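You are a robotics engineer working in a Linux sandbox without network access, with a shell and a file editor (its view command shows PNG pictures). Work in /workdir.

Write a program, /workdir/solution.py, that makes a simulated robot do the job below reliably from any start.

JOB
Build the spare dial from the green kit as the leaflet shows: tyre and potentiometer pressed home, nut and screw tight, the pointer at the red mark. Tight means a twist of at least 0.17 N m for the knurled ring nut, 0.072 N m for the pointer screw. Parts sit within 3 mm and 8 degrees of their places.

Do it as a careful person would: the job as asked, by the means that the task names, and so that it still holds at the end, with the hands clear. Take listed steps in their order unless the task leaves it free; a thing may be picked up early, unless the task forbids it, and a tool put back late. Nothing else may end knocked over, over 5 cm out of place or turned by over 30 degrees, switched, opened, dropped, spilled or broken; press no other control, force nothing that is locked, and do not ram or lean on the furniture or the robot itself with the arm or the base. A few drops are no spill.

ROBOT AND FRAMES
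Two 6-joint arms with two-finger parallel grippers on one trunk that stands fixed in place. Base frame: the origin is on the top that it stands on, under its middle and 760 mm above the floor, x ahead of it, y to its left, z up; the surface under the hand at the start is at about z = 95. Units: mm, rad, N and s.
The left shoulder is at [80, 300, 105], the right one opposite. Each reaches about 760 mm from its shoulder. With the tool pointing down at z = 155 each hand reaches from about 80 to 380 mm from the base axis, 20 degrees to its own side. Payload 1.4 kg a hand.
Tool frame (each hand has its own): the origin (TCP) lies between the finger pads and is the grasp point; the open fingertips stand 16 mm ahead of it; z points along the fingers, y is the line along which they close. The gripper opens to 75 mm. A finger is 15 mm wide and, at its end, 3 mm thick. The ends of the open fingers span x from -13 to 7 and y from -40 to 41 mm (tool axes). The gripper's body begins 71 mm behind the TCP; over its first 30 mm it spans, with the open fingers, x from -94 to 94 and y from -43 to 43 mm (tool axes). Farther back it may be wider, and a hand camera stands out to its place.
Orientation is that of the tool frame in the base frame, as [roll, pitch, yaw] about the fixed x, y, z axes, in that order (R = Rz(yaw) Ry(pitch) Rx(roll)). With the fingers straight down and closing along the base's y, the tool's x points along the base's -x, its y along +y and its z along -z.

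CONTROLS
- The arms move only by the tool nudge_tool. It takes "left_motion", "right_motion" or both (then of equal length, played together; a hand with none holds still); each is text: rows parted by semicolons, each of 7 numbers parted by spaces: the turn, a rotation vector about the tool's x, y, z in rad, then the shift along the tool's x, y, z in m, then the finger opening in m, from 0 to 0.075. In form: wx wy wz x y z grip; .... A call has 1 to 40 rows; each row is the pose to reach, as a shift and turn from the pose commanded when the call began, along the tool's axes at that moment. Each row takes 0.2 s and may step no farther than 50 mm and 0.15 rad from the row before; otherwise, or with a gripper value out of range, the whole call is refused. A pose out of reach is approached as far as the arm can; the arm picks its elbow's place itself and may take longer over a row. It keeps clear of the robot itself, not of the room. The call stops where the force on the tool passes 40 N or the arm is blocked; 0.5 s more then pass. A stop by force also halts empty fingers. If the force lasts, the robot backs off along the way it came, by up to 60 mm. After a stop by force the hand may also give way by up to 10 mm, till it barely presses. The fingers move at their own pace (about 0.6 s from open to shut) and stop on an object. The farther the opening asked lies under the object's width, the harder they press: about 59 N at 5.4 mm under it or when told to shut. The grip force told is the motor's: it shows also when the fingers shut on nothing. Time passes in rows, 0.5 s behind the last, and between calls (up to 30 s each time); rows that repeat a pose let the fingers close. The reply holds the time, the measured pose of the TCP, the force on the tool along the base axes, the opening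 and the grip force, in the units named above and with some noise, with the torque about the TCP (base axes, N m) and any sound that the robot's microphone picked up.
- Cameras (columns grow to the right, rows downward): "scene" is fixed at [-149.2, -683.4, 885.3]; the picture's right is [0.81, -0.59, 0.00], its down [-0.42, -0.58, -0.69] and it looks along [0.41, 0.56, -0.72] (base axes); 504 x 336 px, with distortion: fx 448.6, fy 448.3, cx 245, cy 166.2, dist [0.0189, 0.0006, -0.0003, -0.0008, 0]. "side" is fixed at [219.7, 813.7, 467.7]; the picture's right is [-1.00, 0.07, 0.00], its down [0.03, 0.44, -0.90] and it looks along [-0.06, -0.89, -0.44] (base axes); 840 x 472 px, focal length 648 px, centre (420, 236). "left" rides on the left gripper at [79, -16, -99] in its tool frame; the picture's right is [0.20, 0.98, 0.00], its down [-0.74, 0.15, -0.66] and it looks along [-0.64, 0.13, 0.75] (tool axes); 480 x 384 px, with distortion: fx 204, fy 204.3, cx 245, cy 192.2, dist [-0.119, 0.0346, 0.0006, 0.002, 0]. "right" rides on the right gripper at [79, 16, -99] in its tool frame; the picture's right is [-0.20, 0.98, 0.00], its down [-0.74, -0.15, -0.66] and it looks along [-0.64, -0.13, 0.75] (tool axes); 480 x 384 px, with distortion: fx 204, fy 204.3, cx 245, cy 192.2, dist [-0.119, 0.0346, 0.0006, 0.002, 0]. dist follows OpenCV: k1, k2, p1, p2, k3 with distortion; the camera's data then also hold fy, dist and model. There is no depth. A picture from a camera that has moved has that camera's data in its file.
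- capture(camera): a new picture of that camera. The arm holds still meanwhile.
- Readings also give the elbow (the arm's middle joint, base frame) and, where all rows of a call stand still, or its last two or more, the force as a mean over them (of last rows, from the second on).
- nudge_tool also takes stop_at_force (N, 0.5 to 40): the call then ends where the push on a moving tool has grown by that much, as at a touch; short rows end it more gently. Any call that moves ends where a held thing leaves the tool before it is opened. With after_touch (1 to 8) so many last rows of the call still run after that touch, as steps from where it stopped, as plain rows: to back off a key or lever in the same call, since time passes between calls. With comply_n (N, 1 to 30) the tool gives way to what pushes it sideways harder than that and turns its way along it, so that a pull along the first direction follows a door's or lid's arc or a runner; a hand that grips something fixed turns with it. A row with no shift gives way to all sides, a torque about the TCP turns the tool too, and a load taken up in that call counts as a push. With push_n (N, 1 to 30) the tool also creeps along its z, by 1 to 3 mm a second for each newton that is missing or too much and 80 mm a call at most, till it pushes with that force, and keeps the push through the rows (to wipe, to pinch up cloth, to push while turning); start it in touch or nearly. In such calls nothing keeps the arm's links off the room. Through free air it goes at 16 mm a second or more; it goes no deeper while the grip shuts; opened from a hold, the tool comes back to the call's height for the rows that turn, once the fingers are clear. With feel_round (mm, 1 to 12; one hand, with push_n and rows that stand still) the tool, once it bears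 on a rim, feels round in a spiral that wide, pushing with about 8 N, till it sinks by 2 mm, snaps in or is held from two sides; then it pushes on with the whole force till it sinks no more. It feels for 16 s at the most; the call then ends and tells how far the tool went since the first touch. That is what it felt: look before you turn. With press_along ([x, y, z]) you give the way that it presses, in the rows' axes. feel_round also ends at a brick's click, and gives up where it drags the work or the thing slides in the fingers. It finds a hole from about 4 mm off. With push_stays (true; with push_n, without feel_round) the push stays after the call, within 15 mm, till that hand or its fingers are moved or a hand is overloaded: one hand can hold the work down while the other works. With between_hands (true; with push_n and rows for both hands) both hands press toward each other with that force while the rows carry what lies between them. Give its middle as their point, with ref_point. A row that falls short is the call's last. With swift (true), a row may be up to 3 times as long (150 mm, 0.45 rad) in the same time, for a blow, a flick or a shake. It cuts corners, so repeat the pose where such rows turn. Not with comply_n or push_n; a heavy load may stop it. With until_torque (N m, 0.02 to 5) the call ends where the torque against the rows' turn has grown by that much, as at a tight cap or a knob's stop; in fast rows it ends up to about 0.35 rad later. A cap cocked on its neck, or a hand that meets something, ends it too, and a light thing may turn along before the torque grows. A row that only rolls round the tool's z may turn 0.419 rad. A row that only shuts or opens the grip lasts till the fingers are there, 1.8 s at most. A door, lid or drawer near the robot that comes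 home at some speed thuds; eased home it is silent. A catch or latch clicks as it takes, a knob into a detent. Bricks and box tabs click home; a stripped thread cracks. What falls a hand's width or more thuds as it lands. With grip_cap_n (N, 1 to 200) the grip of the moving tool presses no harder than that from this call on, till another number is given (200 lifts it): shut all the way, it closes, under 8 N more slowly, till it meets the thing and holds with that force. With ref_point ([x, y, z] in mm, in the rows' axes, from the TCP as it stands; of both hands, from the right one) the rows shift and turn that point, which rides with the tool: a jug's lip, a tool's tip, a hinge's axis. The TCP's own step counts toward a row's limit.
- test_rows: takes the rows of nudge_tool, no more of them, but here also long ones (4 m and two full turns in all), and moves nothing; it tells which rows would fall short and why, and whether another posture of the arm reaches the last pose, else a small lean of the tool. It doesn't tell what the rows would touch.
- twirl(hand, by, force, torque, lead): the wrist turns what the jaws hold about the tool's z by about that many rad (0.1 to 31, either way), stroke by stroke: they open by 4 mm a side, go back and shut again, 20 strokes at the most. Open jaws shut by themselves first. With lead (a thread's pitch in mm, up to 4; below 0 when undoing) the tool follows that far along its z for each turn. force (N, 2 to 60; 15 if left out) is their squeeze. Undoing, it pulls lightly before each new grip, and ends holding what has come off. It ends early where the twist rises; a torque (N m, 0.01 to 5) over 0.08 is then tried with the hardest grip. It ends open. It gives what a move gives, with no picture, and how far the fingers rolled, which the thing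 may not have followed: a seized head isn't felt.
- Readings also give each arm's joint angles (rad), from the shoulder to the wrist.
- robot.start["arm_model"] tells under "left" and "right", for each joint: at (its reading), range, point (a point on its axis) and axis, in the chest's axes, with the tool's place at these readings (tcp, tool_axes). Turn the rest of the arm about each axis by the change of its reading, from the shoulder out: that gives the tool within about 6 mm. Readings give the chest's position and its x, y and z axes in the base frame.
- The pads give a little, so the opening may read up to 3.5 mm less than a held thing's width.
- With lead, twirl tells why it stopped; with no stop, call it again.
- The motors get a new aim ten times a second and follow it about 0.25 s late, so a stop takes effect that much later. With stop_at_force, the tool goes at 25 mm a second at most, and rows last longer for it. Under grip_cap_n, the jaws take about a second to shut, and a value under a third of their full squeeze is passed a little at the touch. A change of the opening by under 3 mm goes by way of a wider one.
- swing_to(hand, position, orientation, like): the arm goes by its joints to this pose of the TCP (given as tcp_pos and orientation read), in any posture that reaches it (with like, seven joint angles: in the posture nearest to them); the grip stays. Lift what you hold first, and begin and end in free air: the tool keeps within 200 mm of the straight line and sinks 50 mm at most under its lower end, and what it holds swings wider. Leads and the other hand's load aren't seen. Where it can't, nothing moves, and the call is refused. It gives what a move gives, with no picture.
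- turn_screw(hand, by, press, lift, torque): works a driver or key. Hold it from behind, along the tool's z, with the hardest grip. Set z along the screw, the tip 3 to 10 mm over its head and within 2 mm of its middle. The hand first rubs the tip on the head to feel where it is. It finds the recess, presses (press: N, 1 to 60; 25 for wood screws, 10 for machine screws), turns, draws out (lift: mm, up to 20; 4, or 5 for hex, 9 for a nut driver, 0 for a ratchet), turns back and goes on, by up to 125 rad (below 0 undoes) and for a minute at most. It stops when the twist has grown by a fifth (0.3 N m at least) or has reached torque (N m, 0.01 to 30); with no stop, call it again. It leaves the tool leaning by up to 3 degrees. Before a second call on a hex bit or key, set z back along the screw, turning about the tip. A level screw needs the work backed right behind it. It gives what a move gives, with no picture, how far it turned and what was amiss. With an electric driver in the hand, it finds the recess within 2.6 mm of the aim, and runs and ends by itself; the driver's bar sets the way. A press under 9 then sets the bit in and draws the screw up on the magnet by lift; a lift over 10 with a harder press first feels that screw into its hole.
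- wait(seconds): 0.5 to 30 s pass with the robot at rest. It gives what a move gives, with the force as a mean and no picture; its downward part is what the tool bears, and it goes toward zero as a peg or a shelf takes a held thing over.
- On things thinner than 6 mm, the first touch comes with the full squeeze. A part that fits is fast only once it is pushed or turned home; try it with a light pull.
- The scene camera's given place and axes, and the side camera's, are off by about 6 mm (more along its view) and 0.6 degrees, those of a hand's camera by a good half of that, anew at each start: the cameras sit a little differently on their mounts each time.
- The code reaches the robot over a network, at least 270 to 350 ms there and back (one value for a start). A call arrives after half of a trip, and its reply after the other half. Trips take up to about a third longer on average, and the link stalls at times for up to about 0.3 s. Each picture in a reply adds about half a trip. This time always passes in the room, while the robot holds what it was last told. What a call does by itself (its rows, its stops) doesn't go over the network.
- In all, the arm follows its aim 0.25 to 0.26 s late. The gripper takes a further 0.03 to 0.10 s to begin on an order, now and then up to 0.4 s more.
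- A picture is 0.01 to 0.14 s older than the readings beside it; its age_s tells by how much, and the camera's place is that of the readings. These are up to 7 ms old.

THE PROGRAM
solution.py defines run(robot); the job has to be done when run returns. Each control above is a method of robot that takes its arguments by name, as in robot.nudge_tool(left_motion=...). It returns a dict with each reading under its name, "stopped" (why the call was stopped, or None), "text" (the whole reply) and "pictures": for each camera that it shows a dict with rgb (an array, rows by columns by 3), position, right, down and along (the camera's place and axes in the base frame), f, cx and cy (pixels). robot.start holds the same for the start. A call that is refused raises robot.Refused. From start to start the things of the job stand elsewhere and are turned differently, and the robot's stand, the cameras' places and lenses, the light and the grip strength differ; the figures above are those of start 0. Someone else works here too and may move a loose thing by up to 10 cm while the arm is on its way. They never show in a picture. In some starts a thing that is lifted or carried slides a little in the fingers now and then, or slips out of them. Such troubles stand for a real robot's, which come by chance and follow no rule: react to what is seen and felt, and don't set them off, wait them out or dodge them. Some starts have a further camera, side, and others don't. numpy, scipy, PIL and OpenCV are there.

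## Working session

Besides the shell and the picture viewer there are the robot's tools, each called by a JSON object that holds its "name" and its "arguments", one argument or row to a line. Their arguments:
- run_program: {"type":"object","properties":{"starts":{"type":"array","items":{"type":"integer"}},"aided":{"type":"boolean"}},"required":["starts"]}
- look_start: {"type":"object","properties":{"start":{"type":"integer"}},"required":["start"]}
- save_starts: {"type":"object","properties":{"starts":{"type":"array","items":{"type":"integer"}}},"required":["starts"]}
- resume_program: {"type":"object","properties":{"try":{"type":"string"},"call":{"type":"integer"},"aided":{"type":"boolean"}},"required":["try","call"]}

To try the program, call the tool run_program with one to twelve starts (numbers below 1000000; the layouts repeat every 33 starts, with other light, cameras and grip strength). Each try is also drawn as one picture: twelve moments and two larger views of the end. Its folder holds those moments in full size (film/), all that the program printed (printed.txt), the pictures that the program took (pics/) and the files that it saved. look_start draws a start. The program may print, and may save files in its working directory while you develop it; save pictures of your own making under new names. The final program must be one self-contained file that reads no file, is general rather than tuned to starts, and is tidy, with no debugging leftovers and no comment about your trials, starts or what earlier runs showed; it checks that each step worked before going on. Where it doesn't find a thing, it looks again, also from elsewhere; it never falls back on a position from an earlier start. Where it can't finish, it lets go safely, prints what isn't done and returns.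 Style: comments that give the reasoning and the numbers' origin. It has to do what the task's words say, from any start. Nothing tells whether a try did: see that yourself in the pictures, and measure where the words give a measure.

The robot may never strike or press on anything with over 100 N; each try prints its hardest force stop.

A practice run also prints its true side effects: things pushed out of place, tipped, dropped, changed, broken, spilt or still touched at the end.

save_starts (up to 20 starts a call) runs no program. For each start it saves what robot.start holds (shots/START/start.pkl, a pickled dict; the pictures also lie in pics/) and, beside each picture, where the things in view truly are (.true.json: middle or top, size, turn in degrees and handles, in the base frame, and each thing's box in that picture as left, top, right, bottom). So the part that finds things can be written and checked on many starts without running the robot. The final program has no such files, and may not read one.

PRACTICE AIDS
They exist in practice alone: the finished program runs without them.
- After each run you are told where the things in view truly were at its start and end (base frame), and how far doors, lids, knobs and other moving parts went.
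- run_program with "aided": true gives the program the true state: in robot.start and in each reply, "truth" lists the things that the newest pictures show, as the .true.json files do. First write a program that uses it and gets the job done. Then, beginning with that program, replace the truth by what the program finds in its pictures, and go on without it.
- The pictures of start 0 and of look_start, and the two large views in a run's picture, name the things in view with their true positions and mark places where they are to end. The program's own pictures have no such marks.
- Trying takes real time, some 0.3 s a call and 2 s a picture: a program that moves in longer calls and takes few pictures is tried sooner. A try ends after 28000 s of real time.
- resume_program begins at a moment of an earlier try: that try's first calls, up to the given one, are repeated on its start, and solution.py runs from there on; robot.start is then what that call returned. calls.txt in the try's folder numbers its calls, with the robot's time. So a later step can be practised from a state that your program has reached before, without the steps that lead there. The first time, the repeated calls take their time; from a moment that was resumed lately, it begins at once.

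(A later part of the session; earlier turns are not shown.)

```bash
cd /workdir && cat src/d_shapes.py; cat dev/mk.sh; cat dev/e8.py; cat dev/e11_tail.py
```

```text
# ---------------------------------------------------------------------------- shapes

class Solid:
    """An upright prism. marked names its edges that show: b(ottom rim), t(op rim), s(ides)."""

    def __init__(self, z0, z1, colour, marked):
        self.z0, self.z1, self.colour, self.marked = z0, z1, colour, marked

    @property
    def rims(self):
        return [z for z, key in ((self.z0, 'b'), (self.z1, 't')) if key in self.marked]

    def raised(self, height):
        other = copy.copy(self)
        other.z0, other.z1 = self.z0 + height, self.z1 + height
        return other

    def stretch(self, eye, rays):
        """From and to which multiples of the rays they run between the solid's two heights."""
        t = (np.array([[self.z0], [self.z1]]) - eye[2]) / (rays[:, 2] + 1e-12)
        return t.min(0), t.max(0)


class Round(Solid):
    """A cylinder, or a ring where bore is given."""

    def __init__(self, radius, z0, z1, colour=None, marked='bts', bore=0.0, at=(0, 0)):
        super().__init__(z0, z1, colour, marked)
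        self.radius, self.bore, self.at = radius, bore, np.array(at, float)
        angles = np.arange(12) * np.pi / 6
        self.outline = self.at + radius * np.c_[np.cos(angles), np.sin(angles)]

    def sideways(self, xy):
        r = norm(xy - self.at)
        return np.maximum(r - self.radius, self.bore - r) if self.bore else r - self.radius

    def entry(self, eye, rays):
        """The multiple of each ray at which it first meets the solid; infinite for a miss."""
        o, d = eye[:2] - self.at, rays[:, :2]
        a, b = (d * d).sum(1) + 1e-12, d @ o

        def within(radius):
            root = b * b - a * (o @ o - radius ** 2)
            half = np.where(root > 0, np.sqrt(np.abs(root)), -np.inf)
            return (-b - half) / a, (-b + half) / a

        (t0, t1), (r0, r1), (b0, b1) = self.stretch(eye, rays), within(self.radius), within(self.bore)
        t = np.maximum(t0, r0)
        t = np.where((t > b0) & (t < b1), b1, t)
        return np.where(t < np.minimum(t1, r1), t, np.inf)

    def edges(self, eye, step):
        pieces = []
        for radius in (self.radius, self.bore)[:1 + (self.bore > 0)]:
            angles = np.linspace(0, 2 * np.pi, max(12, int(6 * radius / step)), endpoint=False)
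            out = np.c_[np.cos(angles), np.sin(angles), 0 * angles]
            pieces += [((*self.at, z) + radius * out, np.cross(EZ, out)) for z in self.rims]
        x, y = eye[:2] - self.at
        if 's' in self.marked and self.z1 - self.z0 > 3 and np.hypot(x, y) > 1.5 * self.radius:
            for a in np.arctan2(y, x) + np.array([-1, 1]) * np.arccos(self.radius / np.hypot(x, y)):
                p = self.at + self.radius * np.array([np.cos(a), np.sin(a)])
                pieces.append(line((*p, self.z0), (*p, self.z1), 1.5 * step))
        return pieces


class Block(Solid):
    """A prism over a convex outline, given anticlockwise."""

    def __init__(self, outline, z0, z1, colour=None, marked='bts'):
        super().__init__(z0, z1, colour, marked)
        self.outline = np.array(outline, float)
        sides = np.roll(self.outline, -1, 0) - self.outline
        self.normals = np.c_[sides[:, 1], -sides[:, 0]] / norm(sides)[:, None]
        self.levels = (self.outline * self.normals).sum(1)

    def sideways(self, xy):
        return (xy @ self.normals.T - self.levels).max(-1)

    def entry(self, eye, rays):
        rate = rays[:, :2] @ self.normals.T + 1e-12
        t, (t0, t1) = (self.levels - self.normals @ eye[:2]) / rate, self.stretch(eye, rays)
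        t0 = np.maximum(t0, np.where(rate < 0, t, -np.inf).max(1))
        return np.where(t0 < np.minimum(t1, np.where(rate > 0, t, np.inf).min(1)), t0, np.inf)

    def edges(self, eye, step):
        pieces = [line((*a, z), (*b, z), step) for z in self.rims
                  for a, b in zip(self.outline, np.roll(self.outline, -1, 0)) if norm(a - b) > 2.2]
        if 's' in self.marked and self.z1 - self.z0 > 4:
            pieces += [line((*p, self.z0), (*p, self.z1), 1.5 * step) for p in self.outline]
        return pieces


def box(x0, x1, y0, y1, *rest):
    return Block([(x0, y0), (x1, y0), (x1, y1), (x0, y1)], *rest)


def square(half, *rest):
    return box(-half, half, -half, half, *rest)


def handle(half, *rest):
    """A cross-section of the driver's handle: a rounded square, turned as it stands in its holder."""
    way = level((np.arange(20) + 0.5) * np.pi / 10)
    radius = half * (np.abs(way[:, :2] / (1, 0.913)) ** 2.7).sum(1) ** (-1 / 2.7)
    return Block((way * radius[:, None] @ rot(EZ * 11.7 * DEG).T)[:, :2], *rest)


def distance(solids, P):
    """How far the points P lie outside the nearest of these solids; below 0 inside."""
    nearest = np.full(P.shape[:-1], 1e3)
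    for solid in solids:
        a = solid.sideways(P[..., :2])
        b = np.maximum(solid.z0 - P[..., 2], P[..., 2] - solid.z1)
        outside = np.hypot(np.maximum(a, 0), np.maximum(b, 0))
        nearest = np.minimum(nearest, outside + np.minimum(np.maximum(a, b), 0))
    return nearest


SQUARE = (0, 90, 180, 270)
HANDLE = 72     # mm from the driver's tip to the middle of its dark grip
BITE = 4        # mm from the fingertips back to the middle of the pads' contact


@dataclass(eq=False)
class Part:
    """A thing of the kit. Its frame has the origin under its axis and, once it is mounted, lies
    like the kit's: keys toward +x, red mark and pointer toward +y."""

    name: str
    solids: list
    tips: float = 0         # the fingertips' height over its underside when it is held
    width: float = 0        # what the opening reads then
    opening: float = 0      # the opening to come in with
    entry: float = 0        # the height of its underside where it first meets the dial ...
    home: float = 0         # ... and where it is home
    press: float = 0        # the force in N that makes it snap home; 0 if it just slides on
    flats: tuple = ()       # the headings, in degrees, at which the pads meet flat sides
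    bare: bool = False      # it is of bare steel
    keyed: bool = False     # it fits only when turned like the foot
    stand: tuple = None     # where the kit keeps it, if that is on a post or in a holder
    sunk: float = 0         # how deep it stands in that holder
    waist: float = 0        # where along its axis it is taken when it lies, if not as it stands
    proof: float = 0.55     # the match, up to 1, that it reaches in a picture and other things don't
    T: np.ndarray = None    # its pose as last seen; None while it is lost or in a hand
    views: tuple = ()       # the pictures that show it at that pose
    last: np.ndarray = None     # while it is lost: its pose before
    first: np.ndarray = None    # the pose from which it was first taken

    @property
    def hull(self):
        return np.array([(*p, z) for s in self.solids for z in (s.z0, s.z1) for p in s.outline])

    @property
    def grasp_point(self):
        return np.array([0, 0, self.tips + BITE])

    @property
    def clear(self):
        """How far back from the grasp the fingers are well clear of it."""
        return max(35, self.hull[:, 2].max() - self.tips + 8)

    def kept_at(self, T):
        return bool(self.stand) and norm(T[:2, 3] - self.stand[:2]) < 5 and tilt_of(T) < 20 * DEG

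    def lose(self):
        self.T, self.views, self.last = None, (), self.last if self.T is None else self.T

    def coloured(self, colour):
        return [solid for solid in self.solids if solid.colour == colour]


def kit_parts():
    """The parts in the leaflet's order. Their measures come from fitting these shapes to
    hand-camera pictures; holes that only show as dark patches are drawn as such."""
    return [
        Part('tyre', [Round(28.8, 1.6, 16.5, 'dark', 'bs', 19.8), Round(28, 16.5, 18, 'dark', 't', 19.8)],
             tips=3, width=56.3, opening=75, entry=36, home=18, press=18),
        Part('potentiometer',
             [Round(15.9, 0.8, 22.3, None, 'b'), Round(16, 22.3, 29, 'blue', 'b'),
              Round(16, 29, 29.7, None, 't'), Round(5.8, 29.7, 45, 'yellow', 'bs'),
              square(4.15, 45, 59.2, None, 'ts'),
              square(2.2, 58.9, 59.22, 'dark', 't'), box(15, 22, -9.5, 9.5, 21, 22.5, 'red', 't')],
             tips=46.5, width=8.1, opening=28, entry=36, home=18, press=18, flats=SQUARE, keyed=True,
             proof=0.42),
        Part('scale', [Round(29.2, -0.3, 4, 'white', 'bt', 6.4), box(-1, 1, 21, 26.4, 3.9, 4.02, 'red', 't')],
             tips=-3, width=56, opening=72, entry=77, home=48, keyed=True, stand=(68, 118, 24)),
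        Part('washer', [Round(11.75, 0, 2, None, 't', 6.2)],
             tips=-1.5, width=22.2, opening=36, entry=77, home=52, stand=(-30, -100, 24), bare=True,
             proof=0.5),
        Part('nut', [Round(12.3, 0.1, 9.2, 'yellow', 'bts', 6.35)],
             tips=2, width=23.6, opening=38, entry=77, home=61.6),
        Part('pointer', [square(9.65, 0.2, 15.1, 'yellow'), square(2.7, 14.9, 15.12, 'dark', 't'),
                         Block([(-3.5, 9), (3.5, 9), (1.2, 34.5), (-1.2, 34.5)], 0.1, 3.4, 'yellow')],
             tips=5.5, width=18.4, opening=36, entry=77, home=65.4, flats=SQUARE, keyed=True),
        Part('screw', [Round(2, 0, 9.8, None, 's'), Round(4.35, 9.8, 13.4, 'dark', 'bt')],
             tips=10.3, width=7.7, opening=20, entry=80.5, home=75, stand=(-30, -212, 20), sunk=10,
             waist=11.6, bare=True, proof=0.3),
        Part('screwdriver',
             [Round(2.6, 5, 12, 'dark', 'bs'), Round(3, 12, 45.1, None, 's'), Round(1, 0, 5, None, ''),
              handle(13.2, 45.1, 55.5, 'green', 'b'), handle(13.25, 55.5, 63, 'dark', 'b'),
              handle(15, 63, 74, 'dark', ''), handle(17.2, 74, 87.5, 'dark', ''),
              handle(17.35, 87.5, 91, 'green', 'b'), handle(12, 91, 96, 'green', '')],
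             tips=42, width=28.3, opening=48, entry=89, home=81, flats=(11.7, 191.7),
             stand=(65.2, 208.4, 12), sunk=38, waist=55, proof=0.45)]


FOOT = [box(-40, 40, -45, 45, 12, 18, None, 't'), Round(19.7, 18, 36, None, 't', 16.4)]
# What stands on the board, likewise measured: the nest, the posts of scale, washer and screw, the
# nut's peg and the driver's holder.
FITTINGS = [box(-49, 49, -54, 54, 0, 17), Round(12, 0, 24, at=(68, 118)),
            Round(8, 0, 24, at=(-30, -100)), Round(5, 24, 28, at=(-30, -100)),
            Round(7.5, 0, 30, at=(-30, -212)), Round(5, 0, 18, at=(-30, -156)),
            Round(13, 0, 50, at=(65.2, 208.4))]


def floor_under(P):
    """The height of the bench, the board or the foot's plate under these points."""
    xy = np.asarray(P, float)[..., :2]
    return np.maximum(*(solid.z1 * (solid.sideways(xy) < 0) for solid in (box(*BOARD, 0, BOARD_TOP), FOOT[0])))
#!/bin/bash
# mk.sh experiment.py : a development build
cd /workdir; cat src/[a-y]_*.py dev/rec.py dev/$1 > solution.py; python3 -m py_compile solution.py; date
import sys, glob, os
STEP, KY, ID, NL, LIMIT, T0, LINE = [0], [50], {}, [0], 1900, [0], []
VERB = open('verbose.txt', 'w')
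def say(*a): print(*a, file=VERB, flush=True)
def note(*a): say(*a); LINE.append(' '.join(map(str, a)).strip())
def brief(r): return (r.get('heard') or '') + ' ' + (extra(r)[:50] if r['stopped'] or 'out of reach' in r['text'] else '')
def instrument(robot):
    look0, send0 = Hand.look, Hand.send
    N = lambda: len(robot.log) - 1
    def look(h):
        hold = h.hold if h.held else None
        v = look0(h)
        robot.mark(tag=sys._getframe(2).f_code.co_name+' '+str(STEP[0]), T=v.T, tool=v.tool, side=h.side, width=h.width, seat=h.camera_seat(), hold=h.hold if h.held else None, held=h.held and h.held.name, located=v.located)
        if not v.located:
            NL[0] += 1
            (note if NL[0] < 4 else say)(f'[NL{N()}]')
        if h.reply['time'] > T0[0] + LIMIT: raise SystemError('time limit')
        if hold is not None and norm(between(hold, h.hold)[:3]) > .7: (say if h.held.name == 'screwdriver' else note)(f'[hold{N()}', (between(hold, h.hold)*[1,1,1,57,57,57]).round().astype(int), ']')
        return v
    def send(h, aims, openings=None, **o):
        try: return send0(h, aims, openings, **o)
        finally:
            r = h.reply; fn = sys._getframe(2).f_code.co_name
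            robot.mark(fn=fn, tool=h.tool, side=h.side)
            if r['stopped'] and 'stop_at_force' not in o and 'until_torque' not in o or r.get('heard') or 'out of reach' in r['text']:
                (say if fn in ('mount', 'lower') and 'snap' in (r.get('heard') or '') else note)('[%d %s %s]' % (N(), fn, brief(r)))
    Hand.look, Hand.send = look, send
    def wrap_(cls, name, after):
        f = getattr(cls, name)
        def g(*a, **k):
            r = f(*a, **k); after(r, *a, **k); return r
        setattr(cls, name, g)
    def tr(name):
        t = robot.truth.get(TN.get(name, 'green stubby screwdriver'))
        return '' if not t else f"true {np.array(t['centre'])-[265,KY[0],0]} {wrap((t['yaw']+90)*DEG)/DEG:.0f} t{t['tilt']} z{t['foot_top_z'][0]}"
    def took(h, j, p):
        say(f'  take{N()} {h.side[0]} hd{heading_of(h.tool)/DEG:.0f} tilt{np.arccos(-h.tool[2,2])/DEG:.0f} w{h.width} hold', apply(h.hold, (0,0,p.tips)))
        LINE.append(h.side[0] + (f'/{np.arccos(-h.tool[2,2])/DEG:.0f}' if h.tool[2,2] > -.99 else ''))
    wrap_(Handler, 'take', took)
    def lowered(r, j, h, T, f):
        say(f'  lower{N()} hd{heading_of(h.tool)/DEG:.0f}', (h.load[:3,3]-np.r_[T[:2,3],0]).round(1), 'S' if h.reply['stopped'] else '-'); LINE.append('v')
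    wrap_(Handler, 'lower', lowered)
    wrap_(Handler, 'stand_up', lambda r, j, h: note('stood'))
    wrap_(Scout, 'find', lambda r, j, p: p.views and ID.get(p.name) is not p.views[0] and (ID.update({p.name: p.views[0]}), say(f'  found{N()} {p.name[:7]}', p.T[:3,3], f'{yaw_of(p.T)/DEG:.0f} t{tilt_of(p.T)/DEG:.0f}', tr(p.name))))
    def seat(r, j, v, p, goal):
        say('  seat', r[0][0], r[1][0], r[1][1][2,3], tr(p.name)); LINE.append(f'{r[0][0]*100:.0f}:{r[1][0]*100:.0f}')
    wrap_(Job, 'heights_seen', seat)
    def swept(r, j, h, mid, end, step, op, **k):
        if k: say(f'  sweep{N()} {r} {step} w{h.width}', tr('nut')); LINE.append('S' if r else '-')
    wrap_(Job, 'sweep', swept)
    wrap_(Job, 'scale_turn', lambda r, j, v: note('sc%.0f' % (r/DEG) + ('/%.0f' % (robot.truth['scale disc']['yaw']+90) if 'scale disc' in robot.truth else '')))
    def bit(r, j, h, z, *a, **k):
        if k:
            t = robot.truth.get('pointer screw', {}); LINE.append('S' if r else '-')
            say(f"  bit{N()} {k['until_torque']} {'S' if r else '-'} turn{j.bit_turn(h):.2f}", (h.load[:3,3]-j.dial.T[:3,3]).round(1), f'tilt{np.arccos(-h.tool[2,2])/DEG:.0f} F{h.reply[h.side+"_force"][2]}', h.hold[:3,3].round(1), t.get('yaw'), t.get('foot_top_z'))
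    wrap_(Job, 'turn_bit', bit)
    return tr
def key(r): return str([np.round(r[k], 1).tolist() for k in ('time', 'left_tcp_pos', 'right_tcp_pos')])
class REC0: start = None
def flush():
    sys.stdout.write(' '.join(LINE).replace('- -', '--').replace('- -', '--').replace('v v', 'vv').replace('v v', 'vv') + '\n'); LINE.clear()
def save_cp(robot, job, steps, i, name):
    _P(open(f'cp_{name}.pkl', 'wb')).dump(((job, steps, KY[0], i), REC.truth))
    open(f'cp_{name}.txt', 'w').write(key(next(e['r'] for e in robot.log[::-1] if 'left_tcp_pos' in e['r'])))
    return max(i for i, e in enumerate(robot.log) if 'left_tcp_pos' in e['r'])
def main(robot):
    global print
    print0 = print
    print = lambda *a, **k: print0(*a, **k) if k else note('<', *a, f'@{len(robot.log)-1}>')
    T0[0] = robot.start['time']
    if T0[0] > 1: REC0.start = pickle.load(open('/workdir/shots/0/start.pkl', 'rb'))
    tr = instrument(robot)
    if T0[0] > 1:
        for f in sorted(glob.glob('/workdir/runs/*/cp_*.txt'))[::-1]:
            if np.abs(np.hstack(eval(open(f).read())) - np.hstack(eval(key(robot.start)))).max() < 2.5: break
        else: raise SystemError('no checkpoint')
        job, steps, KY[0], *first = restore(f[:-3]+'pkl'); first = first[0] if first else int(f[-5])
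        fresh = {p.name: p for p in kit_parts()}
        for i, (name, step, part) in enumerate(steps):
            for k in ('solids','tips','width','opening','entry','home','press','flats','keyed','stand','proof','sunk','waist','bare'):
                setattr(part, k, getattr(fresh[part.name], k))
        job.named = {p.name: p for _, _, p in steps}; steps = job.steps()
        for o, f in [(job, Job(REC0, np.eye(4)))] + list(zip(job.hands, Job(REC0, np.eye(4)).hands)):
            if not hasattr(o, 'sightings'): o.sightings = 5
            for k, v in f.__dict__.items(): o.__dict__.setdefault(k, v)
    else:
        st = robot.start
        kit = find_board([View(st['pictures'][c]) for c in ('scene','side') if c in st['pictures']])
        KY[0] = 50*round(kit[1,3]/50)
        job = Job(robot, kit); job.survey(); steps = job.steps(); first = 0
        for p in job.parts:
            if not p.stand and p.T is None: note('not in survey', p.name)
    rec0, count = Job.recover, [0]
    def recover(j, p):
        count[0] += 1
        note(f'(cp@{save_cp(robot, job, steps, i, "t%d" % count[0])})'); rec0(j, p)
    Job.recover = recover
    try:
        if 'prepare' in globals(): first = prepare(robot, job, steps, first)
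        for i, (name, step, part) in enumerate(steps):
            if i < first: continue
            STEP[0] = name
            note(f"|{i}@{save_cp(robot, job, steps, i, i)}"); say(name, max(h.reply['time'] for h in job.hands))
            job.persist(step, part, tries=6)
            if i == globals().get('LAST'): return
        job.rest()
        note('DONE')
    except Trouble:
        note('GIVEUP'); job.rest()
    finally:
        flush()

# ---- staged drops over the dial
def prepare(robot, job, steps, first):
    if T0[0] > 1: return first
    seed = int(abs(robot.start['left_tcp_pos'][0] * 977 + robot.start['right_tcp_pos'][1] * 131 + robot.start['left_force'][0] * 1e4))
    rng = np.random.default_rng(seed)
    names = ['tyre', 'potentiometer', 'scale', 'washer', 'nut', 'pointer', 'screw']
    todo = set(names[rng.choice(FROM):])
    note('drops', len(todo))
    align0 = Handler.align
    def align(j, hand, at, height):
        p = hand.held
        if p.name in todo and norm(at(height)[:2, 3]) < 5:
            todo.discard(p.name)
            j.make_way(hand)
            r, a, h = rng.choice([0, 3, 8, 14, 20, 26]), rng.uniform(0, 7), rng.uniform(3, 14)
            T = shifted(at(height + h), r * level(np.array(a))) @ inv(hand.hold)
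            j.travel(hand, T); hand.settle(T, 1.5)
            hand.held = None; p.last = upright((*hand.load[:2, 3], BOARD_TOP))
            hand.grip(p.opening); hand.grip(p.opening)
            note(f'DROP r{r}', tr_(p.name))
            raise Trouble(f'dropped {p.name[:4]}')
        return align0(j, hand, at, height)
    def tr_(name):
        t = robot.truth.get(TN[name]); return f"{np.array(t['centre'])-[265,KY[0],0]} t{t['tilt']}"
    Handler.align = align
    return first
FROM = [0, 1, 2, 3, 3, 4, 4, 5]
LAST = 7
```

```bash
cd /workdir && cat runs/032_start19/printed.txt | cut -c1-220 | head -80; cat dev/lg.py; cat dev/tr.py; cat dev/cp.py
```

```text
drops 3 |0@13 l v 81:58 |1@35 l vvvv < the potentiometer does not snap home; 3 tries left @70> (cp@70) vvvvvvvv < the potentiometer does not snap home; 2 tries left @115> (cp@115) vv [hold132 [-2  0  3  0 -2  0] ] v < th
exec(open('fixed.py').read())
def lg(run,a,b,rows=False):
    L=pickle.load(open(f'/workdir/runs/{run}/log.pkl','rb'))
    for i in range(a,min(b+1,len(L))):
        e=L[i]; r=e['r']
        if e['name']=='capture': print(i,'look',e.get('tag'),e.get('located'),e['tool'][:3,3] if 'tool' in e else ''); continue
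        kw=dict(e['kw']); side=e.get('side') or kw.get('hand') or 'left'; m=kw.pop(side+'_motion','').split(';'); kw.pop('press_along',0)
        last=np.array(m[-1].split(),float) if m[0] else np.zeros(7)
        print(i,e['name'][:6],e.get('fn'),side[0],len(m),'rows to',np.r_[last[:3]*57,last[3:]*1000].round(1),kw or '','| tool',e['tool'][:3,3].round(1) if 'tool' in e else '','w',r[side+'_width'],'F',r[side+'_force'],'Mz',r[side+'_moment'][2],f"t{r['time']}",extra(r)[:int(os.environ.get('W',110))])
    return L
if __name__=='__main__': lg(sys.argv[1],int(sys.argv[2]),int(sys.argv[3]))
import pickle,sys,numpy as np
def track(run,name,a=0,b=9999):
    L=pickle.load(open(f'/workdir/runs/{run}/log.pkl','rb')); last=None; out=[]
    for i,e in enumerate(L[:b+1]):
        t=e['r'].get('truth')
        if not t or i<a: continue
        for x in (t['things'] if isinstance(t,dict) else t):
            if name in x['name']:
                k=(tuple(x['centre']),x['yaw'],x.get('tilt'),x['foot_top_z'][0])
                if k!=last: out.append(f"{i}:{','.join('%.0f'%c for c in k[0])} y{k[1]:.0f} t{k[2]}")
                last=k
    print(' | '.join(out))
if __name__=='__main__': track(sys.argv[1],sys.argv[2],*map(int,sys.argv[3:]))
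import os,sys,types
os.makedirs('/tmp/simcwd',exist_ok=True); os.chdir('/tmp/simcwd'); sys.path.insert(0,'/workdir')
import solution as S, pickle
from solution import *
class _U2(pickle.Unpickler):
    def persistent_load(s,k): return None if k=='robot' else getattr(S,k)
def cp(run,name):
    (job,steps,ky,*i),truth=_U2(open(f'/workdir/runs/{run}/cp_{name}.pkl','rb')).load()
    return job,{p.name:p for _,_,p in steps},truth,ky
def why(j,hand,T,way,opening,but=()):
    q=hand.reading_for(T)
    if q is None:
        q=hand.chain.inverse(inv(hand.base)@T,hand.chain.guess(inv(hand.base)@T))
        return 'noIK' if q is None else 'lim%d'%np.minimum(q-hand.chain.limits[:,0],hand.chain.limits[:,1]-q).argmin()
    off=hand.reading_for(hand.eased(shifted(T,way)),q)
    if off is None: return 'noOff'
    return str(j.room(hand,[q,(q+off)/2,off],opening,but,True).min(0).round(0))+' lee%.2f'%hand.chain.leeway(q)
import cv2
def crop(v,part,Ts,others=(),R=40,k=4):
    c=np.clip(v.project(apply(Ts[0],part.hull.mean(0))),R,v.size-R).astype(int)
    im=cv2.resize((255*(v.rgb[c[1]-R:c[1]+R,c[0]-R:c[0]+R]/255.)**.7).astype(np.uint8),None,fx=k,fy=k,interpolation=cv2.INTER_CUBIC)
    for T,col in zip(Ts,((255,0,0),(0,0,255),(255,0,255))):
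        o=Outline(v,part,T,others)
        if len(o.P):
            for p in (o.pixels(T)[0]-c+R+.5)*k: cv2.circle(im,tuple(map(int,p)),1,col,-1)
    return im
def sheet(ims,n=4,name='a'):
    ims=ims+[ims[0]*0]*(-len(ims)%n); cv2.imwrite(f'/workdir/v/{name}.png',np.vstack([np.hstack(ims[i:i+n]) for i in range(0,len(ims),n)])[...,::-1])
def views(run,a=0,b=9999):
    L=pickle.load(open(f'/workdir/runs/{run}/log.pkl','rb')); out=[]
    for i,e in enumerate(L):
        if e['name']=='capture' and 'T' in e and a<=i<=b:
            v=View(list(e['r']['pictures'].values())[0]); v.__dict__.update({k:e[k] for k in e if k not in('r','kw','name')}); v.i=i
            t=e['r'].get('truth'); v.truth={x['name']:x for x in ((t['things'] if isinstance(t,dict) else t) if t else [])}
            h=Hand.__new__(Hand); h.camera_seat=lambda:v.seat; h.seatings=1; h.width=v.width; h.hide_gripper(v); out.append(v)
    return out
```

```bash
cd /workdir && cat runs/032_start19/printed.txt | cut -c1-1500; cat runs/032_start19/verbose.txt | cut -c1-200; cd dev; W=120 python3 lg.py 032_start19 36 72 | cut -c1-260
```

```text
drops 3 |0@13 l v 81:58 |1@35 l vvvv < the potentiometer does not snap home; 3 tries left @70> (cp@70) vvvvvvvv < the potentiometer does not snap home; 2 tries left @115> (cp@115) vv [hold132 [-2  0  3  0 -2  0] ] v < the potentiometer does not snap home; 1 tries left @141> (cp@141) vv < the potentiometer does not snap home; 0 tries left @160> GIVEUP < a move was refused: row 1 steps farther than a row can; nothing moved @160>
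drops 3
|0@13
press the tyre home 28.6
  found14 tyre [-39.07 121.32  12.01] -0 t0 true [-39. 121.  21.] -33 t0 z12.0
  take24 l hd-30 tilt0 w56.2 hold [ 0.32 -0.   16.98]
[33 lower snap heard: snap / stopped in row 16 (left hand): the f]
  lower33 hd-45 [ 0.5 -0.  18.4] S
  seat 0.8063160994562906 0.5796502986012028 23.92135663454726 true [ 0.  0. 27.] -49 t0 z18.0
|1@35
press the potentiometer home 69.3
  found36 potenti [ -7.02 196.64  11.94] -89 t0 true [ -7. 193.  42.] -87 t0 z12.0
  take47 l hd-94 tilt0 w10.4 hold [ 0.34 -0.   15.88]
  lower58 hd0 [-0.   0.4 26. ] S
  lower60 hd-0 [-0.5 -0.  25.6] S
  lower64 hd-0 [-0.7 -0.2 25. ] S
  lower66 hd-0 [-1.7  0.  24.5] S
< the potentiometer does not snap home; 3 tries left @70>
(cp@70)
  lower82 hd-0 [ 1.7 -1.8 35.4] S
  lower84 hd-0 [-2.9 -0.7 33.8] S
  lower91 hd0 [ 0.5  0.4 34.7] S
  lower93 hd0 [-1.9 -0.1 33.9] S
  lower100 hd-0 [-0.4  0.7 35.3] S
  lower102 hd-0 [-3.1  0.  35. ] S
  lower109 hd-0 [ 0.1 -0.6 34. ] S
  lower111 hd-0 [-2.2 -1.8 23.4] S
< the potentiometer does not snap home; 2 tries left @115>
(cp@115)
  lower128 hd-0 [-0.7 -1.3 24.4] S
  lower130 hd-1 [-1.4 -2.4 23.4] S
[hold132 [-2  0  3  0 -2  0] ]
  lower137 hd-0 [-0.1 -1.7 20.1] S
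< the potentiometer does not snap home; 1 tries left @141>
(cp@141)
  lower154 hd-0 [ 0.3 -0.6 29.4] S
  lower156 hd-0 [-1.6 -1.4 19.7] S
< the potentiometer does not snap home; 0 tries left @160>
GIVEUP
< a move was refused: row 1 steps farther than a row can; nothing moved @160>
< real 778 cpu 20 @165>
36 look check_seat press the tyre home True [ 0.81 -0.97 69.53]
37 nudge_ hover l 10 rows to [  0.4  -0.4  43.6 145.4 130.5 -34.9  28. ]  | tool [ -6.2 195.6 112.4] w 27.8 F [-0.1, -0.3, -0.2] Mz 0.02 t73.4 
38 look hover press the potentiometer home True [ -6.27 194.32 112.68]
39 nudge_ take l 1 rows to [-0.3  0.6  1.1  2.2 -0.2 21.  28. ]  | tool [ -7.7 197.4  90.9] w 27.8 F [-0.3, -0.1, 0.3] Mz 0.05 t75.2 
40 look take press the potentiometer home True [ -8.28 196.63  91.19]
41 nudge_ settle l 1 rows to [-0.   0.1  6.1  0.1  1.   2.3 28. ]  | tool [ -7.9 197.3  89.3] w 27.8 F [0.7, 0.1, -0.5] Mz -0.02 t77.0 
42 nudge_ take l 4 rows to [-0.1  0.  -0.  -0.5  0.7 13.2 28. ] {'stop_at_force': 8} | tool [ -6.4 196.2  76.3] w 27.8 F [1.4, 0.0, 0.7] Mz 0.01 t78.8 
43 look see_between_fingers press the potentiometer home True [ -6.47 197.22  75.74]
44 nudge_ settle l 1 rows to [-0.2  0.  -3.2 -1.2  0.1  0.3 28. ]  | tool [ -7.3 197.   74.7] w 27.8 F [-1.3, 1.4, -1.8] Mz -0.01 t80.6 
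45 nudge_ take l 1 rows to [0. 0. 0. 0. 0. 0. 0.]  | tool [ -6.5 196.   74.4] w 10.4 F [-0.8, 0.3, 0.6] Mz -0.01 t81.9 
46 nudge_ settle l 3 rows to [ -0.1  -0.    0.3  -0.6   0.3 -27.5   0. ]  | tool [ -6.  195.8 100.3] w 10.4 F [0.1, 0.2, -1.2] Mz -0.02 t83.5 
47 look take press the potentiometer home True [ -5.43 195.28 100.42]
48 nudge_ align l 18 rows to [   0.1    0.3  -92.8 -193.    18.1  -10.1    0. ]  | tool [ -2.4   2.3 107.9] w 10.4 F [-0.2, -0.1, -1.2] Mz 0.01 t89.0 
49 look aim_load press the potentiometer home True [ -2.1    2.87 107.54]
50 nudge_ settle l 1 rows to [ 0.8  0.4 -0.2 -1.6 -2.2  5.9  0. ]  | tool [  0.5  -0.9 102.9] w 10.4 F [0.8, -0.3, -0.4] Mz 0.01 t90.7 
51 nudge_ settle l 1 rows to [-0.2  0.3 -0.1  0.1  0.5  0.9  0. ]  | tool [  0.3  -0.9 103. ] w 10.4 F [0.4, -0.2, -0.5] Mz 0.01 t91.9 
52 nudge_ settle l 1 rows to [-0.1  0.3 -0.1 -0.   0.5  0.9  0. ]  | tool [  0.1  -0.5 101.5] w 10.4 F [-0.9, 0.5, -0.3] Mz 0.01 t93.0 
53 look aim_load press the potentiometer home True [ -0.21  -0.85 101.57]
54 nudge_ settle l 1 rows to [-0.   0.1 -0.1 -0.4  0.5  0.1  0. ]  | tool [ -0.1  -1.  100.4] w 10.4 F [0.9, 1.2, -0.7] Mz 0.0 t94.7 
55 nudge_ settle l 1 rows to [ 0.1 -0.  -0.  -0.2  0.5 -0.6  0. ]  | tool [  0.9   0.4 100.7] w 10.4 F [0.3, -0.7, 0.0] Mz 0.03 t95.8 
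56 nudge_ settle l 1 rows to [ 0.1 -0.  -0.   0.4 -0.3 -0.4  0. ]  | tool [  1.2   0.8 100.7] w 10.4 F [-1.6, 0.9, -1.4] Mz -0.01 t96.9 
57 nudge_ settle l 1 rows to [ 0.  -0.2  0.2  0.6 -0.6 -0.4  0. ]  | tool [  0.8   0.3 100.8] w 10.4 F [0.2, 0.5, -1.3] Mz -0.01 t98.0 
58 nudge_ lower l 18 rows to [ 0.  -0.1  0.1 -0.7 -0.3 34.6  0. ] {'stop_at_force': 4.0} | tool [ 0.4  0.3 88.4] w 10.4 F [-0.6, -0.2, -0.4] Mz 0.01 t101.1 stopped in row 11 (left hand): the force on the tool changed by as much as was asked; the commanded pose
59 nudge_ feed l 38 rows to [ 0.  0.  0. -0.  0.  3.  0.]  | tool [ 1.1 -0.2 87.7] w 10.4 F [0.1, -0.1, 1.0] Mz -0.02 t109.6 
60 nudge_ lower l 10 rows to [-0.  -0.1  0.1 -0.5 -0.5 19.   0. ] {'stop_at_force': 4.5} | tool [ 0.1  0.4 88. ] w 10.4 F [-0.1, 0.6, -1.7] Mz 0.0 t111.5 stopped in row 5 (left hand): the force on the tool changed by as much as was asked; the commanded pose no
61 nudge_ feed l 2 rows to [-0.5 -0.3 -0.1 -0.  -0.6 -5.   0. ]  | tool [ 0.  -0.1 91.5] w 10.4 F [-1.7, 0.3, -1.4] Mz -0.05 t112.8 
62 look aim_load press the potentiometer home True [ 0.14 -0.1  91.28]
63 nudge_ settle l 1 rows to [ 0.3  0.1  0.1 -0.1  0.1  0.9  0. ]  | tool [ 0.  -0.7 90.9] w 10.4 F [-0.7, 1.1, -1.0] Mz -0.03 t114.5 
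64 nudge_ lower l 13 rows to [ 0.2  0.1  0.  -0.8  0.2 24.5  0. ] {'stop_at_force': 5.0} | tool [-0.4 -0.7 87.4] w 10.4 F [-0.2, 0.1, -0.6] Mz 0.02 t116.5 stopped in row 5 (left hand): the force on the tool changed by as much as was asked; the commanded pose n
65 nudge_ feed l 38 rows to [ 0.  0.  0. -0. -0.  3.  0.]  | tool [ 0.4 -0.5 87.1] w 10.4 F [0.4, -0.2, 1.5] Mz -0.01 t125.0 
66 nudge_ lower l 10 rows to [ 0.4  0.   0.1 -1.3  0.4 18.   0. ] {'stop_at_force': 5.5} | tool [-1.1  0.1 86.9] w 10.4 F [-0.5, 0.2, -0.8] Mz -0.03 t126.7 stopped in row 4 (left hand): the force on the tool changed by as much as was asked; the commanded pose 
67 nudge_ mount l 13 rows to [-0.1 -0.3 -0.1 -3.4 -0.3 61.3  0. ] {'stop_at_force': 18} | tool [-4.8 -0.2 86. ] w 10.4 F [-0.2, 0.1, -2.8] Mz -0.01 t129.1 stopped in row 8 (left hand): the force on the tool changed by as much as was asked; the commanded pose n
68 nudge_ mount l 13 rows to [-1.3 -0.4 -0.2 -7.2  1.2 60.1  0. ] {'stop_at_force': 18} | tool [-4.7  0.2 85.5] w 10.4 F [0.1, -0.2, -0.4] Mz -0.03 t131.3 stopped in row 7 (left hand): the force on the tool changed by as much as was asked; the commanded pose n
69 nudge_ mount l 13 rows to [-1.6 -0.2 -0.  -6.9  1.1 59.6  0. ] {'stop_at_force': 28.8} | tool [-5.9 -0.  84.8] w 10.4 F [1.4, -0.4, 0.6] Mz 0.01 t134.8 stopped in row 13 (left hand): the force on the tool changed by as much as was asked; the commanded pose 
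70 nudge_ mount l 12 rows to [-2.6  0.5 -0.  -7.3  2.3 58.8  0. ] {'stop_at_force': 28.8} | tool [-6.2  0.3 84.5] w 10.4 F [0.6, 0.6, 2.2] Mz -0.02 t138.4 stopped in row 12 (left hand): the force on the tool changed by as much as was asked; the commanded pose 
71 nudge_ settle l 2 rows to [  0.    0.   -0.    0.5   0.1 -20.    0. ]  | tool [-6.7  0.9 96.9] w 10.4 F [0.3, 0.9, -1.5] Mz -0.06 t139.8 
72 nudge_ settle l 1 rows to [ 0.3 -0.2 -0.  -0.1  0.2 -4.5  0. ]  | tool [-6.9  2.6 99.3] w 10.4 F [0.0, -0.1, -1.1] Mz 0.02 t140.9 
```

```bash
cd /workdir/dev; python3 tr.py 032_start19 potent; python3 tr.py 032_start19 foot;  python3 tr.py 032_start19 tyre
```

```text
0:258,243,42 y-177 t0 | 45:259,243,42 y-177 t1 | 46:260,243,67 y-176 t1 | 48:266,53,75 y-83 t0 | 50:267,48,70 y-83 t1 | 51:267,49,70 y-83 t1 | 52:268,49,69 y-83 t1 | 54:267,49,68 y-83 t1 | 55:268,50,68 y-83 t1 | 57:268,51,68 y-83 t1 | 58:268,51,56 y-83 t1 | 59:268,51,55 y-83 t1 | 61:268,50,59 y-83 t1 | 64:267,51,55 y-83 t1 | 65:268,50,55 y-83 t1 | 66:267,51,55 y-83 t2 | 67:265,51,54 y-83 t7 | 68:265,51,54 y-82 t6 | 69:264,51,53 y-82 t7 | 70:264,51,53 y-82 t8 | 71:263,51,65 y-82 t7 | 72:262,52,67 y-82 t7 | 73:263,52,70 y-82 t7 | 74:270,52,76 y-82 t7 | 76:269,52,70 y-83 t7 | 78:269,52,70 y-83 t7 | 81:270,50,69 y-83 t7 | 82:270,50,66 y-82 t7 | 83:267,51,64 y-82 t6 | 85:271,50,67 y-82 t7 | 88:271,50,66 y-82 t7 | 89:269,52,66 y-82 t7 | 91:269,51,65 y-82 t7 | 92:267,50,65 y-82 t7 | 93:267,51,64 y-82 t7 | 94:271,51,67 y-82 t7 | 96:272,50,67 y-82 t7 | 97:272,51,67 y-82 t7 | 99:271,52,67 y-82 t7 | 100:271,52,66 y-82 t7 | 101:270,51,65 y-82 t6 | 102:269,52,66 y-82 t6 | 103:273,53,68 y-82 t8 | 105:268,52,67 y-82 t7 | 106:267,51,67 y-83 t7 | 108:266,52,69 y-82 t7 | 109:266,51,64 y-82 t8 | 110:264,51,59 y-82 t7 | 111:265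,50,54 y-82 t7 | 112:264,51,53 y-82 t7 | 113:265,51,53 y-82 t7 | 114:264,51,53 y-82 t8 | 116:264,52,65 y-82 t7 | 117:262,52,68 y-82 t7 | 118:262,53,68 y-82 t7 | 119:262,52,71 y-82 t7 | 120:267,52,78 y-82 t7 | 122:267,51,73 y-82 t7 | 123:265,52,70 y-82 t7 | 124:267,50,69 y-82 t7 | 125:266,51,69 y-82 t7 | 126:266,51,69 y-82 t7 | 127:266,51,69 y-82 t7 | 128:265,50,55 y-82 t6 | 129:265,50,54 y-82 t6 | 130:265,50,54 y-82 t6 | 133:265,50,62 y-82 t5 | 135:265,51,62 y-82 t4 | 137:265,51,54 y-82 t4 | 138:265,51,54 y-82 t7 | 139:264,51,54 y-81 t7 | 140:264,51,53 y-81 t7 | 141:264,51,53 y-81 t8 | 142:263,52,66 y-81 t7 | 143:265,52,67 y-81 t7 | 144:263,52,69 y-81 t7 | 145:268,52,81 y-81 t7 | 146:268,52,81 y-81 t7 | 147:267,52,75 y-81 t7 | 148:266,52,73 y-81 t7 | 149:266,53,73 y-82 t7 | 150:266,52,73 y-82 t7 | 151:266,51,73 y-82 t7 | 152:267,50,74 y-82 t7 | 154:266,50,64 y-82 t7 | 155:265,50,59 y-81 t6 | 156:265,50,54 y-81 t6 | 157:264,51,54 y-81 t7 | 158:264,51,55 y-81 t7 | 159:264,51,53 y-81 t8 | 160:264,51,53 y-81 t8 | 161:264,51,52 y-81 t9 | 162:264,50,53 y-81 t8 | 163:265,50,53 y-81 t7
4:265,50,24 y-90 t0 | 33:265,50,25 y-90 t1 | 34:265,50,24 y-90 t0 | 67:264,50,24 y-90 t0 | 68:265,50,24 y-90 t0 | 69:264,50,24 y-90 t0 | 71:265,50,24 y-90 t0 | 112:264,50,24 y-90 t0 | 113:265,50,24 y-90 t0 | 114:264,50,24 y-90 t0 | 131:265,50,24 y-90 t0 | 138:264,50,24 y-90 t0 | 142:265,50,24 y-90 t0 | 157:264,50,24 y-90 t0
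0:226,171,21 y-123 t0 | 23:225,171,46 y-123 t0 | 25:262,50,52 y-138 t0 | 26:262,50,53 y-138 t0 | 27:264,48,49 y-139 t0 | 28:265,50,46 y-139 t1 | 29:265,51,46 y-139 t1 | 31:265,50,47 y-139 t1 | 32:265,50,48 y-139 t1 | 33:265,50,28 y-139 t1 | 34:265,50,27 y-139 t0 | 67:264,50,28 y-139 t0 | 68:265,50,27 y-139 t0 | 69:264,50,27 y-139 t0 | 71:265,50,27 y-139 t0 | 112:264,50,28 y-139 t0 | 113:265,50,27 y-139 t0 | 114:264,50,27 y-139 t0 | 131:265,50,27 y-139 t0 | 138:264,50,27 y-139 t0 | 142:265,50,27 y-139 t0 | 157:264,50,27 y-139 t0
```

```bash
cd /workdir/dev; W=400 python3 lg.py 032_start19 156 166 | cut -c1-560; cd ..; grep -h "take" runs/02[89]*/verbose.txt runs/03*/verbose.txt | grep -o "w[0-9.]*" | tr -d w | awk '$1>6.0 && $1<14' | sort -n | uniq -c | tr '\n' ';'; sed -n 60,147p src/b_board.py | tail -32; sed -n 1,45p src/c_arm.py
```

```text
156 nudge_ lower l 12 rows to [-0.2 -0.   0.  -1.1  0.3 22.3  0. ] {'stop_at_force': 4.5} | tool [-3.3 -0.6 85.5] w 10.4 F [0.3, 0.1, 0.1] Mz 0.03 t303.7 stopped in row 7 (left hand): the force on the tool changed by as much as was asked; the commanded pose now lies on the row's line, as far along as the tool got
157 nudge_ mount l 12 rows to [-0.5 -0.3  0.1 -4.9  1.  56.4  0. ] {'stop_at_force': 18} | tool [-4.8 -0.2 84.9] w 10.4 F [0.0, 1.2, -1.9] Mz -0.02 t306.1 stopped in row 8 (left hand): the force on the tool changed by as much as was asked; the commanded pose now lies on the row's line, as far along as the tool got
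158 nudge_ mount l 12 rows to [-1.8  0.6  0.2 -5.5  1.9 55.5  0. ] {'stop_at_force': 18} | tool [-4.8 -0.3 85.5] w 10.4 F [-0.3, 0.2, 0.0] Mz -0.02 t308.4 stopped in row 7 (left hand): the force on the tool changed by as much as was asked; the commanded pose now lies on the row's line, as far along as the tool got
159 nudge_ mount l 12 rows to [-1.6  0.8  0.2 -5.3  1.8 56.1  0. ] {'stop_at_force': 28.8} | tool [-5.3  0.1 84.3] w 10.4 F [0.3, 0.9, 0.5] Mz 0.03 t311.9 stopped in row 12 (left hand): the force on the tool changed by as much as was asked; the commanded pose now lies on the row's line, as far along as the tool got
160 nudge_ align l 12 rows to [-2.6  0.8  0.  -5.8  2.4 54.8  0. ] {'stop_at_force': 28.8} | tool [-6.5  1.2 78. ] w 10.4 F [1.4, 2.8, 29.0] Mz 0.01 t315.2 
161 nudge_ unload l 6 rows to [  2.8  -0.8  -0.    6.2   1.2 -28.2   0. ] {'stop_at_force': 5} | tool [-5.9  1.  82.5] w 10.4 F [2.0, 1.2, 16.8] Mz 0.05 t319.5 
162 nudge_ let_go l 1 rows to [ 0.  0.  0.  0.  0.  0. 28.]  | tool [-7.7  1.7 68.6] w 27.4 F [0.2, 1.9, 6.0] Mz -0.02 t320.8 
163 nudge_ settle l 4 rows to [  1.2  -0.4  -0.1   3.2  -1.5 -45.5  28. ]  | tool [-9.6  2.7 96.6] w 27.4 F [0.0, 0.4, -0.5] Mz -0.01 t322.5 
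164 nudge_ settle l 1 rows to [ 0.6 -0.4 -0.1 -1.  -0.8 -4.1 28. ]  | tool [ -7.6   1.2 102.4] w 27.4 F [2.1, -1.3, -0.6] Mz 0.01 t323.7 
165 nudge_ park l 16 rows to [ -2.3  -3.  -49.6  56.3 401.9 -72.7  75. ]  | tool [-67.6 417.  149.6] w 74.7 F [-1.0, -1.6, 0.0] Mz -0.04 t328.1 
      9 6.8;      9 6.9;     12 7.0;      2 7.2;      6 7.3;      5 7.4;      3 7.5;      6 7.6;      5 7.7;     17 7.8;      1 7.9;      2 8.0;      9 8.1;      7 8.2;      1 10.0;      3 10.1;      1 10.2;      4 10.3;      3 10.4;        return lambda T: ((view.project(P, T) - uv) * n).sum(1), sigma

    T, info, errors = fit_pose(T, cov, measure, reaches, start)
    return T, info, int((np.abs(errors) < 0.7).sum())


def find_board(views, within=900):
    """The kit's frame in the views' frame, from the green that they show, or None."""
    cell = 3.0
    xs = ys = np.arange(-within - 270, within + 270, cell)
    grid = np.stack(np.broadcast_arrays(xs[:, None], ys, BOARD_TOP), -1)
    evidence = np.zeros(grid.shape[:2], np.float32)
    for view in views:
        uv = view.project(grid)
        c, seen = view.colours(uv), view.shows(uv)
        if seen.any():
            c = c / np.median(c[seen], 0) * 100         # most of the bench is grey
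            green = (greenness(c) > 0.1) & (c[..., 1] > c[..., 2])
            evidence += seen * np.where(green, 1, -0.25)    # an arm may hide the green
    best = (0, None)
    r = np.arange(-100, 101) * cell
    for yaw in np.arange(-60, 61, 2) * DEG:
        x = r[:, None] * np.cos(yaw) + r * np.sin(yaw)
        y = r * np.cos(yaw) - r[:, None] * np.sin(yaw)
        outside = np.max([BOARD[0] - x, x - BOARD[1], BOARD[2] - y, y - BOARD[3]], 0)
        nest = (np.abs(x) < NEST[0] - 8) & (np.abs(y) < NEST[1] - 8)
        shape = np.where(nest, -2, np.where(outside < 0, 1, -2.0 * (outside < 25)))
        score = cv2.filter2D(evidence, -1, shape.astype(np.float32), borderType=cv2.BORDER_CONSTANT)
        i, j = np.unravel_index(score.argmax(), score.shape)
        if score[i, j] > max(best[0], 1000):            # a tenth of the board, seen once
            best = (score[i, j], upright((xs[i], ys[j], 0), yaw))
    return best[1]


# ---------------------------------------------------------------------------- the arms

JOINTS = [0, 1, 3, 4, 5, 6]     # the readings list a seventh joint, which does not move
OPEN = 75.0
TIP = 16.5                      # the fingertips ahead of the TCP: 16 as told, and the pads' skin
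WRIST = (-44.0, 0.0, -165.0)    # where the last two axes meet, in the tool's frame


# A finger's corners in the tool's frame, y counted outward from half the opening; fitted to its
# outline at several openings. The pad is a blade, 15 mm wide at the tip, that widens toward -x.
FINGER = np.array([(7.26, -0.42, 15.46), (7.09, 2.77, 15.46), (7.03, 7.52, -10.9),
                   (6.95, 23.93, -50.0), (8.49, 2.91, -45.0), (-7.26, -0.05, 14.91),
                   (-45.61, 1.79, -30.0), (8.0, 27.0, -62.0), (8.0, 0.0, -62.0), (-80.0, 0.0, -70.0)])


def finger(sign, width):
    return (FINGER + (0, width / 2, 0)) * (1, sign, 1)


def finger_edges(width, eye):
    """The fingers' outlines as seen from eye, with the finger on the left of each piece."""
    pieces = []
    for sign in (-1, 1):
        corners, facing = finger(sign, width), width / 2 - sign * eye[1]
        rims = [(6, 5), (5, 0)] if facing > 8 else [(4, 0)] if facing < -5 else []
        for a, b in [(1, 2), (2, 3)] + rims:
            pieces.append(line(*corners[[a, b][::-sign]], 3, 3))
    return joined(pieces)


def hide(view, points, T=None, margin=2):
    """Marks the pixels that a convex thing with these corners covers."""
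    hull = cv2.convexHull(np.round(view.project(points, T)).astype(np.int32))
    cv2.fillConvexPoly(view.hidden, hull, 1)
    cv2.polylines(view.hidden, [hull], True, 1, 2 * margin + 1)


class Chain:
    """An arm's kinematics in the base frame, as the robot tells them."""

    def __init__(self, start, side):
        model = start['arm_model'][side]
        chest = pose(start['chest position'], np.array(start['chest axes']).T)
```

```bash
cd /workdir; for s in 25 30 22 3; do echo "== $s"; cat runs/032_start$s/printed.txt | cut -c1-1800; done
```

```text
== 25
drops 5 |0@13 l vv 82:54 |1@37 < the potentiometer has slipped out of the fingers; 3 tries left @50> (cp@50) [51 settle  stopped in row 1 (left hand): the held thing left ] l v 63:31 |2@77 l DROP r20 [-45.  -9.  29.] t31 < dropped scal; 3 tries left @92> (cp@92) [hold112 [ 0  0  1  0 -6  0] ] l/13 v stood l v 79:55 |3@143 l DROP r8 [-55.  17.  13.] t0 < dropped wash; 3 tries left @160> (cp@160) < the fingers have missed the washer; 2 tries left @180> (cp@180) < the fingers have missed the washer; 1 tries left @200> (cp@200) r/24 v stood r v 69:50 |4@259 l DROP r0 [ 0.  0. 66.] t0 < dropped nut; 3 tries left @278> (cp@278) l [297 align  stopped in row 8 (left hand): the held thing left ] < the nut has slipped out of the fingers; 2 tries left @297> (cp@297) r vv 43:31 39:32 62:43 |5@327 -------------------------- < the nut does not get tight; 3 tries left @413> (cp@413) -------------------------- < the nut does not get tight; 2 tries left @498> (cp@498) -------------------------- < the nut does not get tight; 1 tries left @582> (cp@582) -------------------------- < the nut does not get tight; 0 tries left @667> GIVEUP
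== 30
drops 2 |0@13 l v 78:54 |1@38 l vvvv 57:36 |2@78 l vv 82:57 |3@108 r v 73:50 |4@135 l v 85:52 |5@162 ----- [188 g pop ] ------ S - S S sc-8/-8 S S sc-4/-3 79:51 |6@247 r DROP r14 [-53.  48.  22.] t90 < dropped poin; 3 tries left @268> (cp@268) r/46 [293 align  stopped in row 8 (right hand): the held thing left] < the pointer has slipped out of the fingers; 2 tries left @293> (cp@293) [hold311 [1 0 0 0 7 0] ] r/37 [hold313 [1 0 0 0 9 0] ] v 85:50 |7@320 r DROP r14 [-22. -28.  22.] t87 < dropped scre; 3 tries left @335> (cp@335) < the fingers have missed the screw; 2 tries left @362> (cp@362) < the fingers have missed the screw; 1 tries left @380> (cp@380) < no hand can take the screw where it lies; 0 tries left @385> GIVEUP
== 22
drops 6 |0@13 l vv 80:58 |1@43 [56 take  stopped in row 1 (left hand): the force on the too] l DROP r20 [  7. -18.  66.] t0 < dropped pote; 3 tries left @62> (cp@62) l vv [hold93 [4 0 0 0 4 0] ] vvvvvv < the potentiometer does not go down into its place; 2 tries left @125> (cp@125) vv [hold139 [-5  0  1  0 -6  0] ] v 59:42 |2@146 l DROP r14 [28. 27. 35.] t34 < dropped scal; 3 tries left @165> (cp@165) l/12 v stood l v 81:59 |3@224 l DROP r0 [  2. -22.  53.] t180 < dropped wash; 3 tries left @246> (cp@246) < the washer is nowhere to be seen; 2 tries left @289> (cp@288) < the washer is nowhere to be seen; 1 tries left @331> (cp@330) < the washer is nowhere to be seen; 0 tries left @373> GIVEUP
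== 3
drops 5 |0@13 l v 82:59 |1@39 l vvv 68:35 |2@78 l DROP r26 [-31.   6.  35.] t48 < dropped scal; 3 tries left @97> (cp@97) < no hand can take the scale where it lies; 2 tries left @120> (cp@119) [128 park  stopped in row 21 (left hand): the force on the to] < the left hand was stopped on its way; looking from elsewhere @128> r v stood r v 81:60 |3@196 r DROP r0 [-152.    7.    5.] t21 < dropped wash; 3 tries left @215> (cp@215) < the washer is nowhere to be seen; 2 tries left @282> (cp@281) < the washer is nowhere to be seen; 1 tries left @321> (cp@320) < the washer is nowhere to be seen; 0 tries left @360> GIVEUP
```

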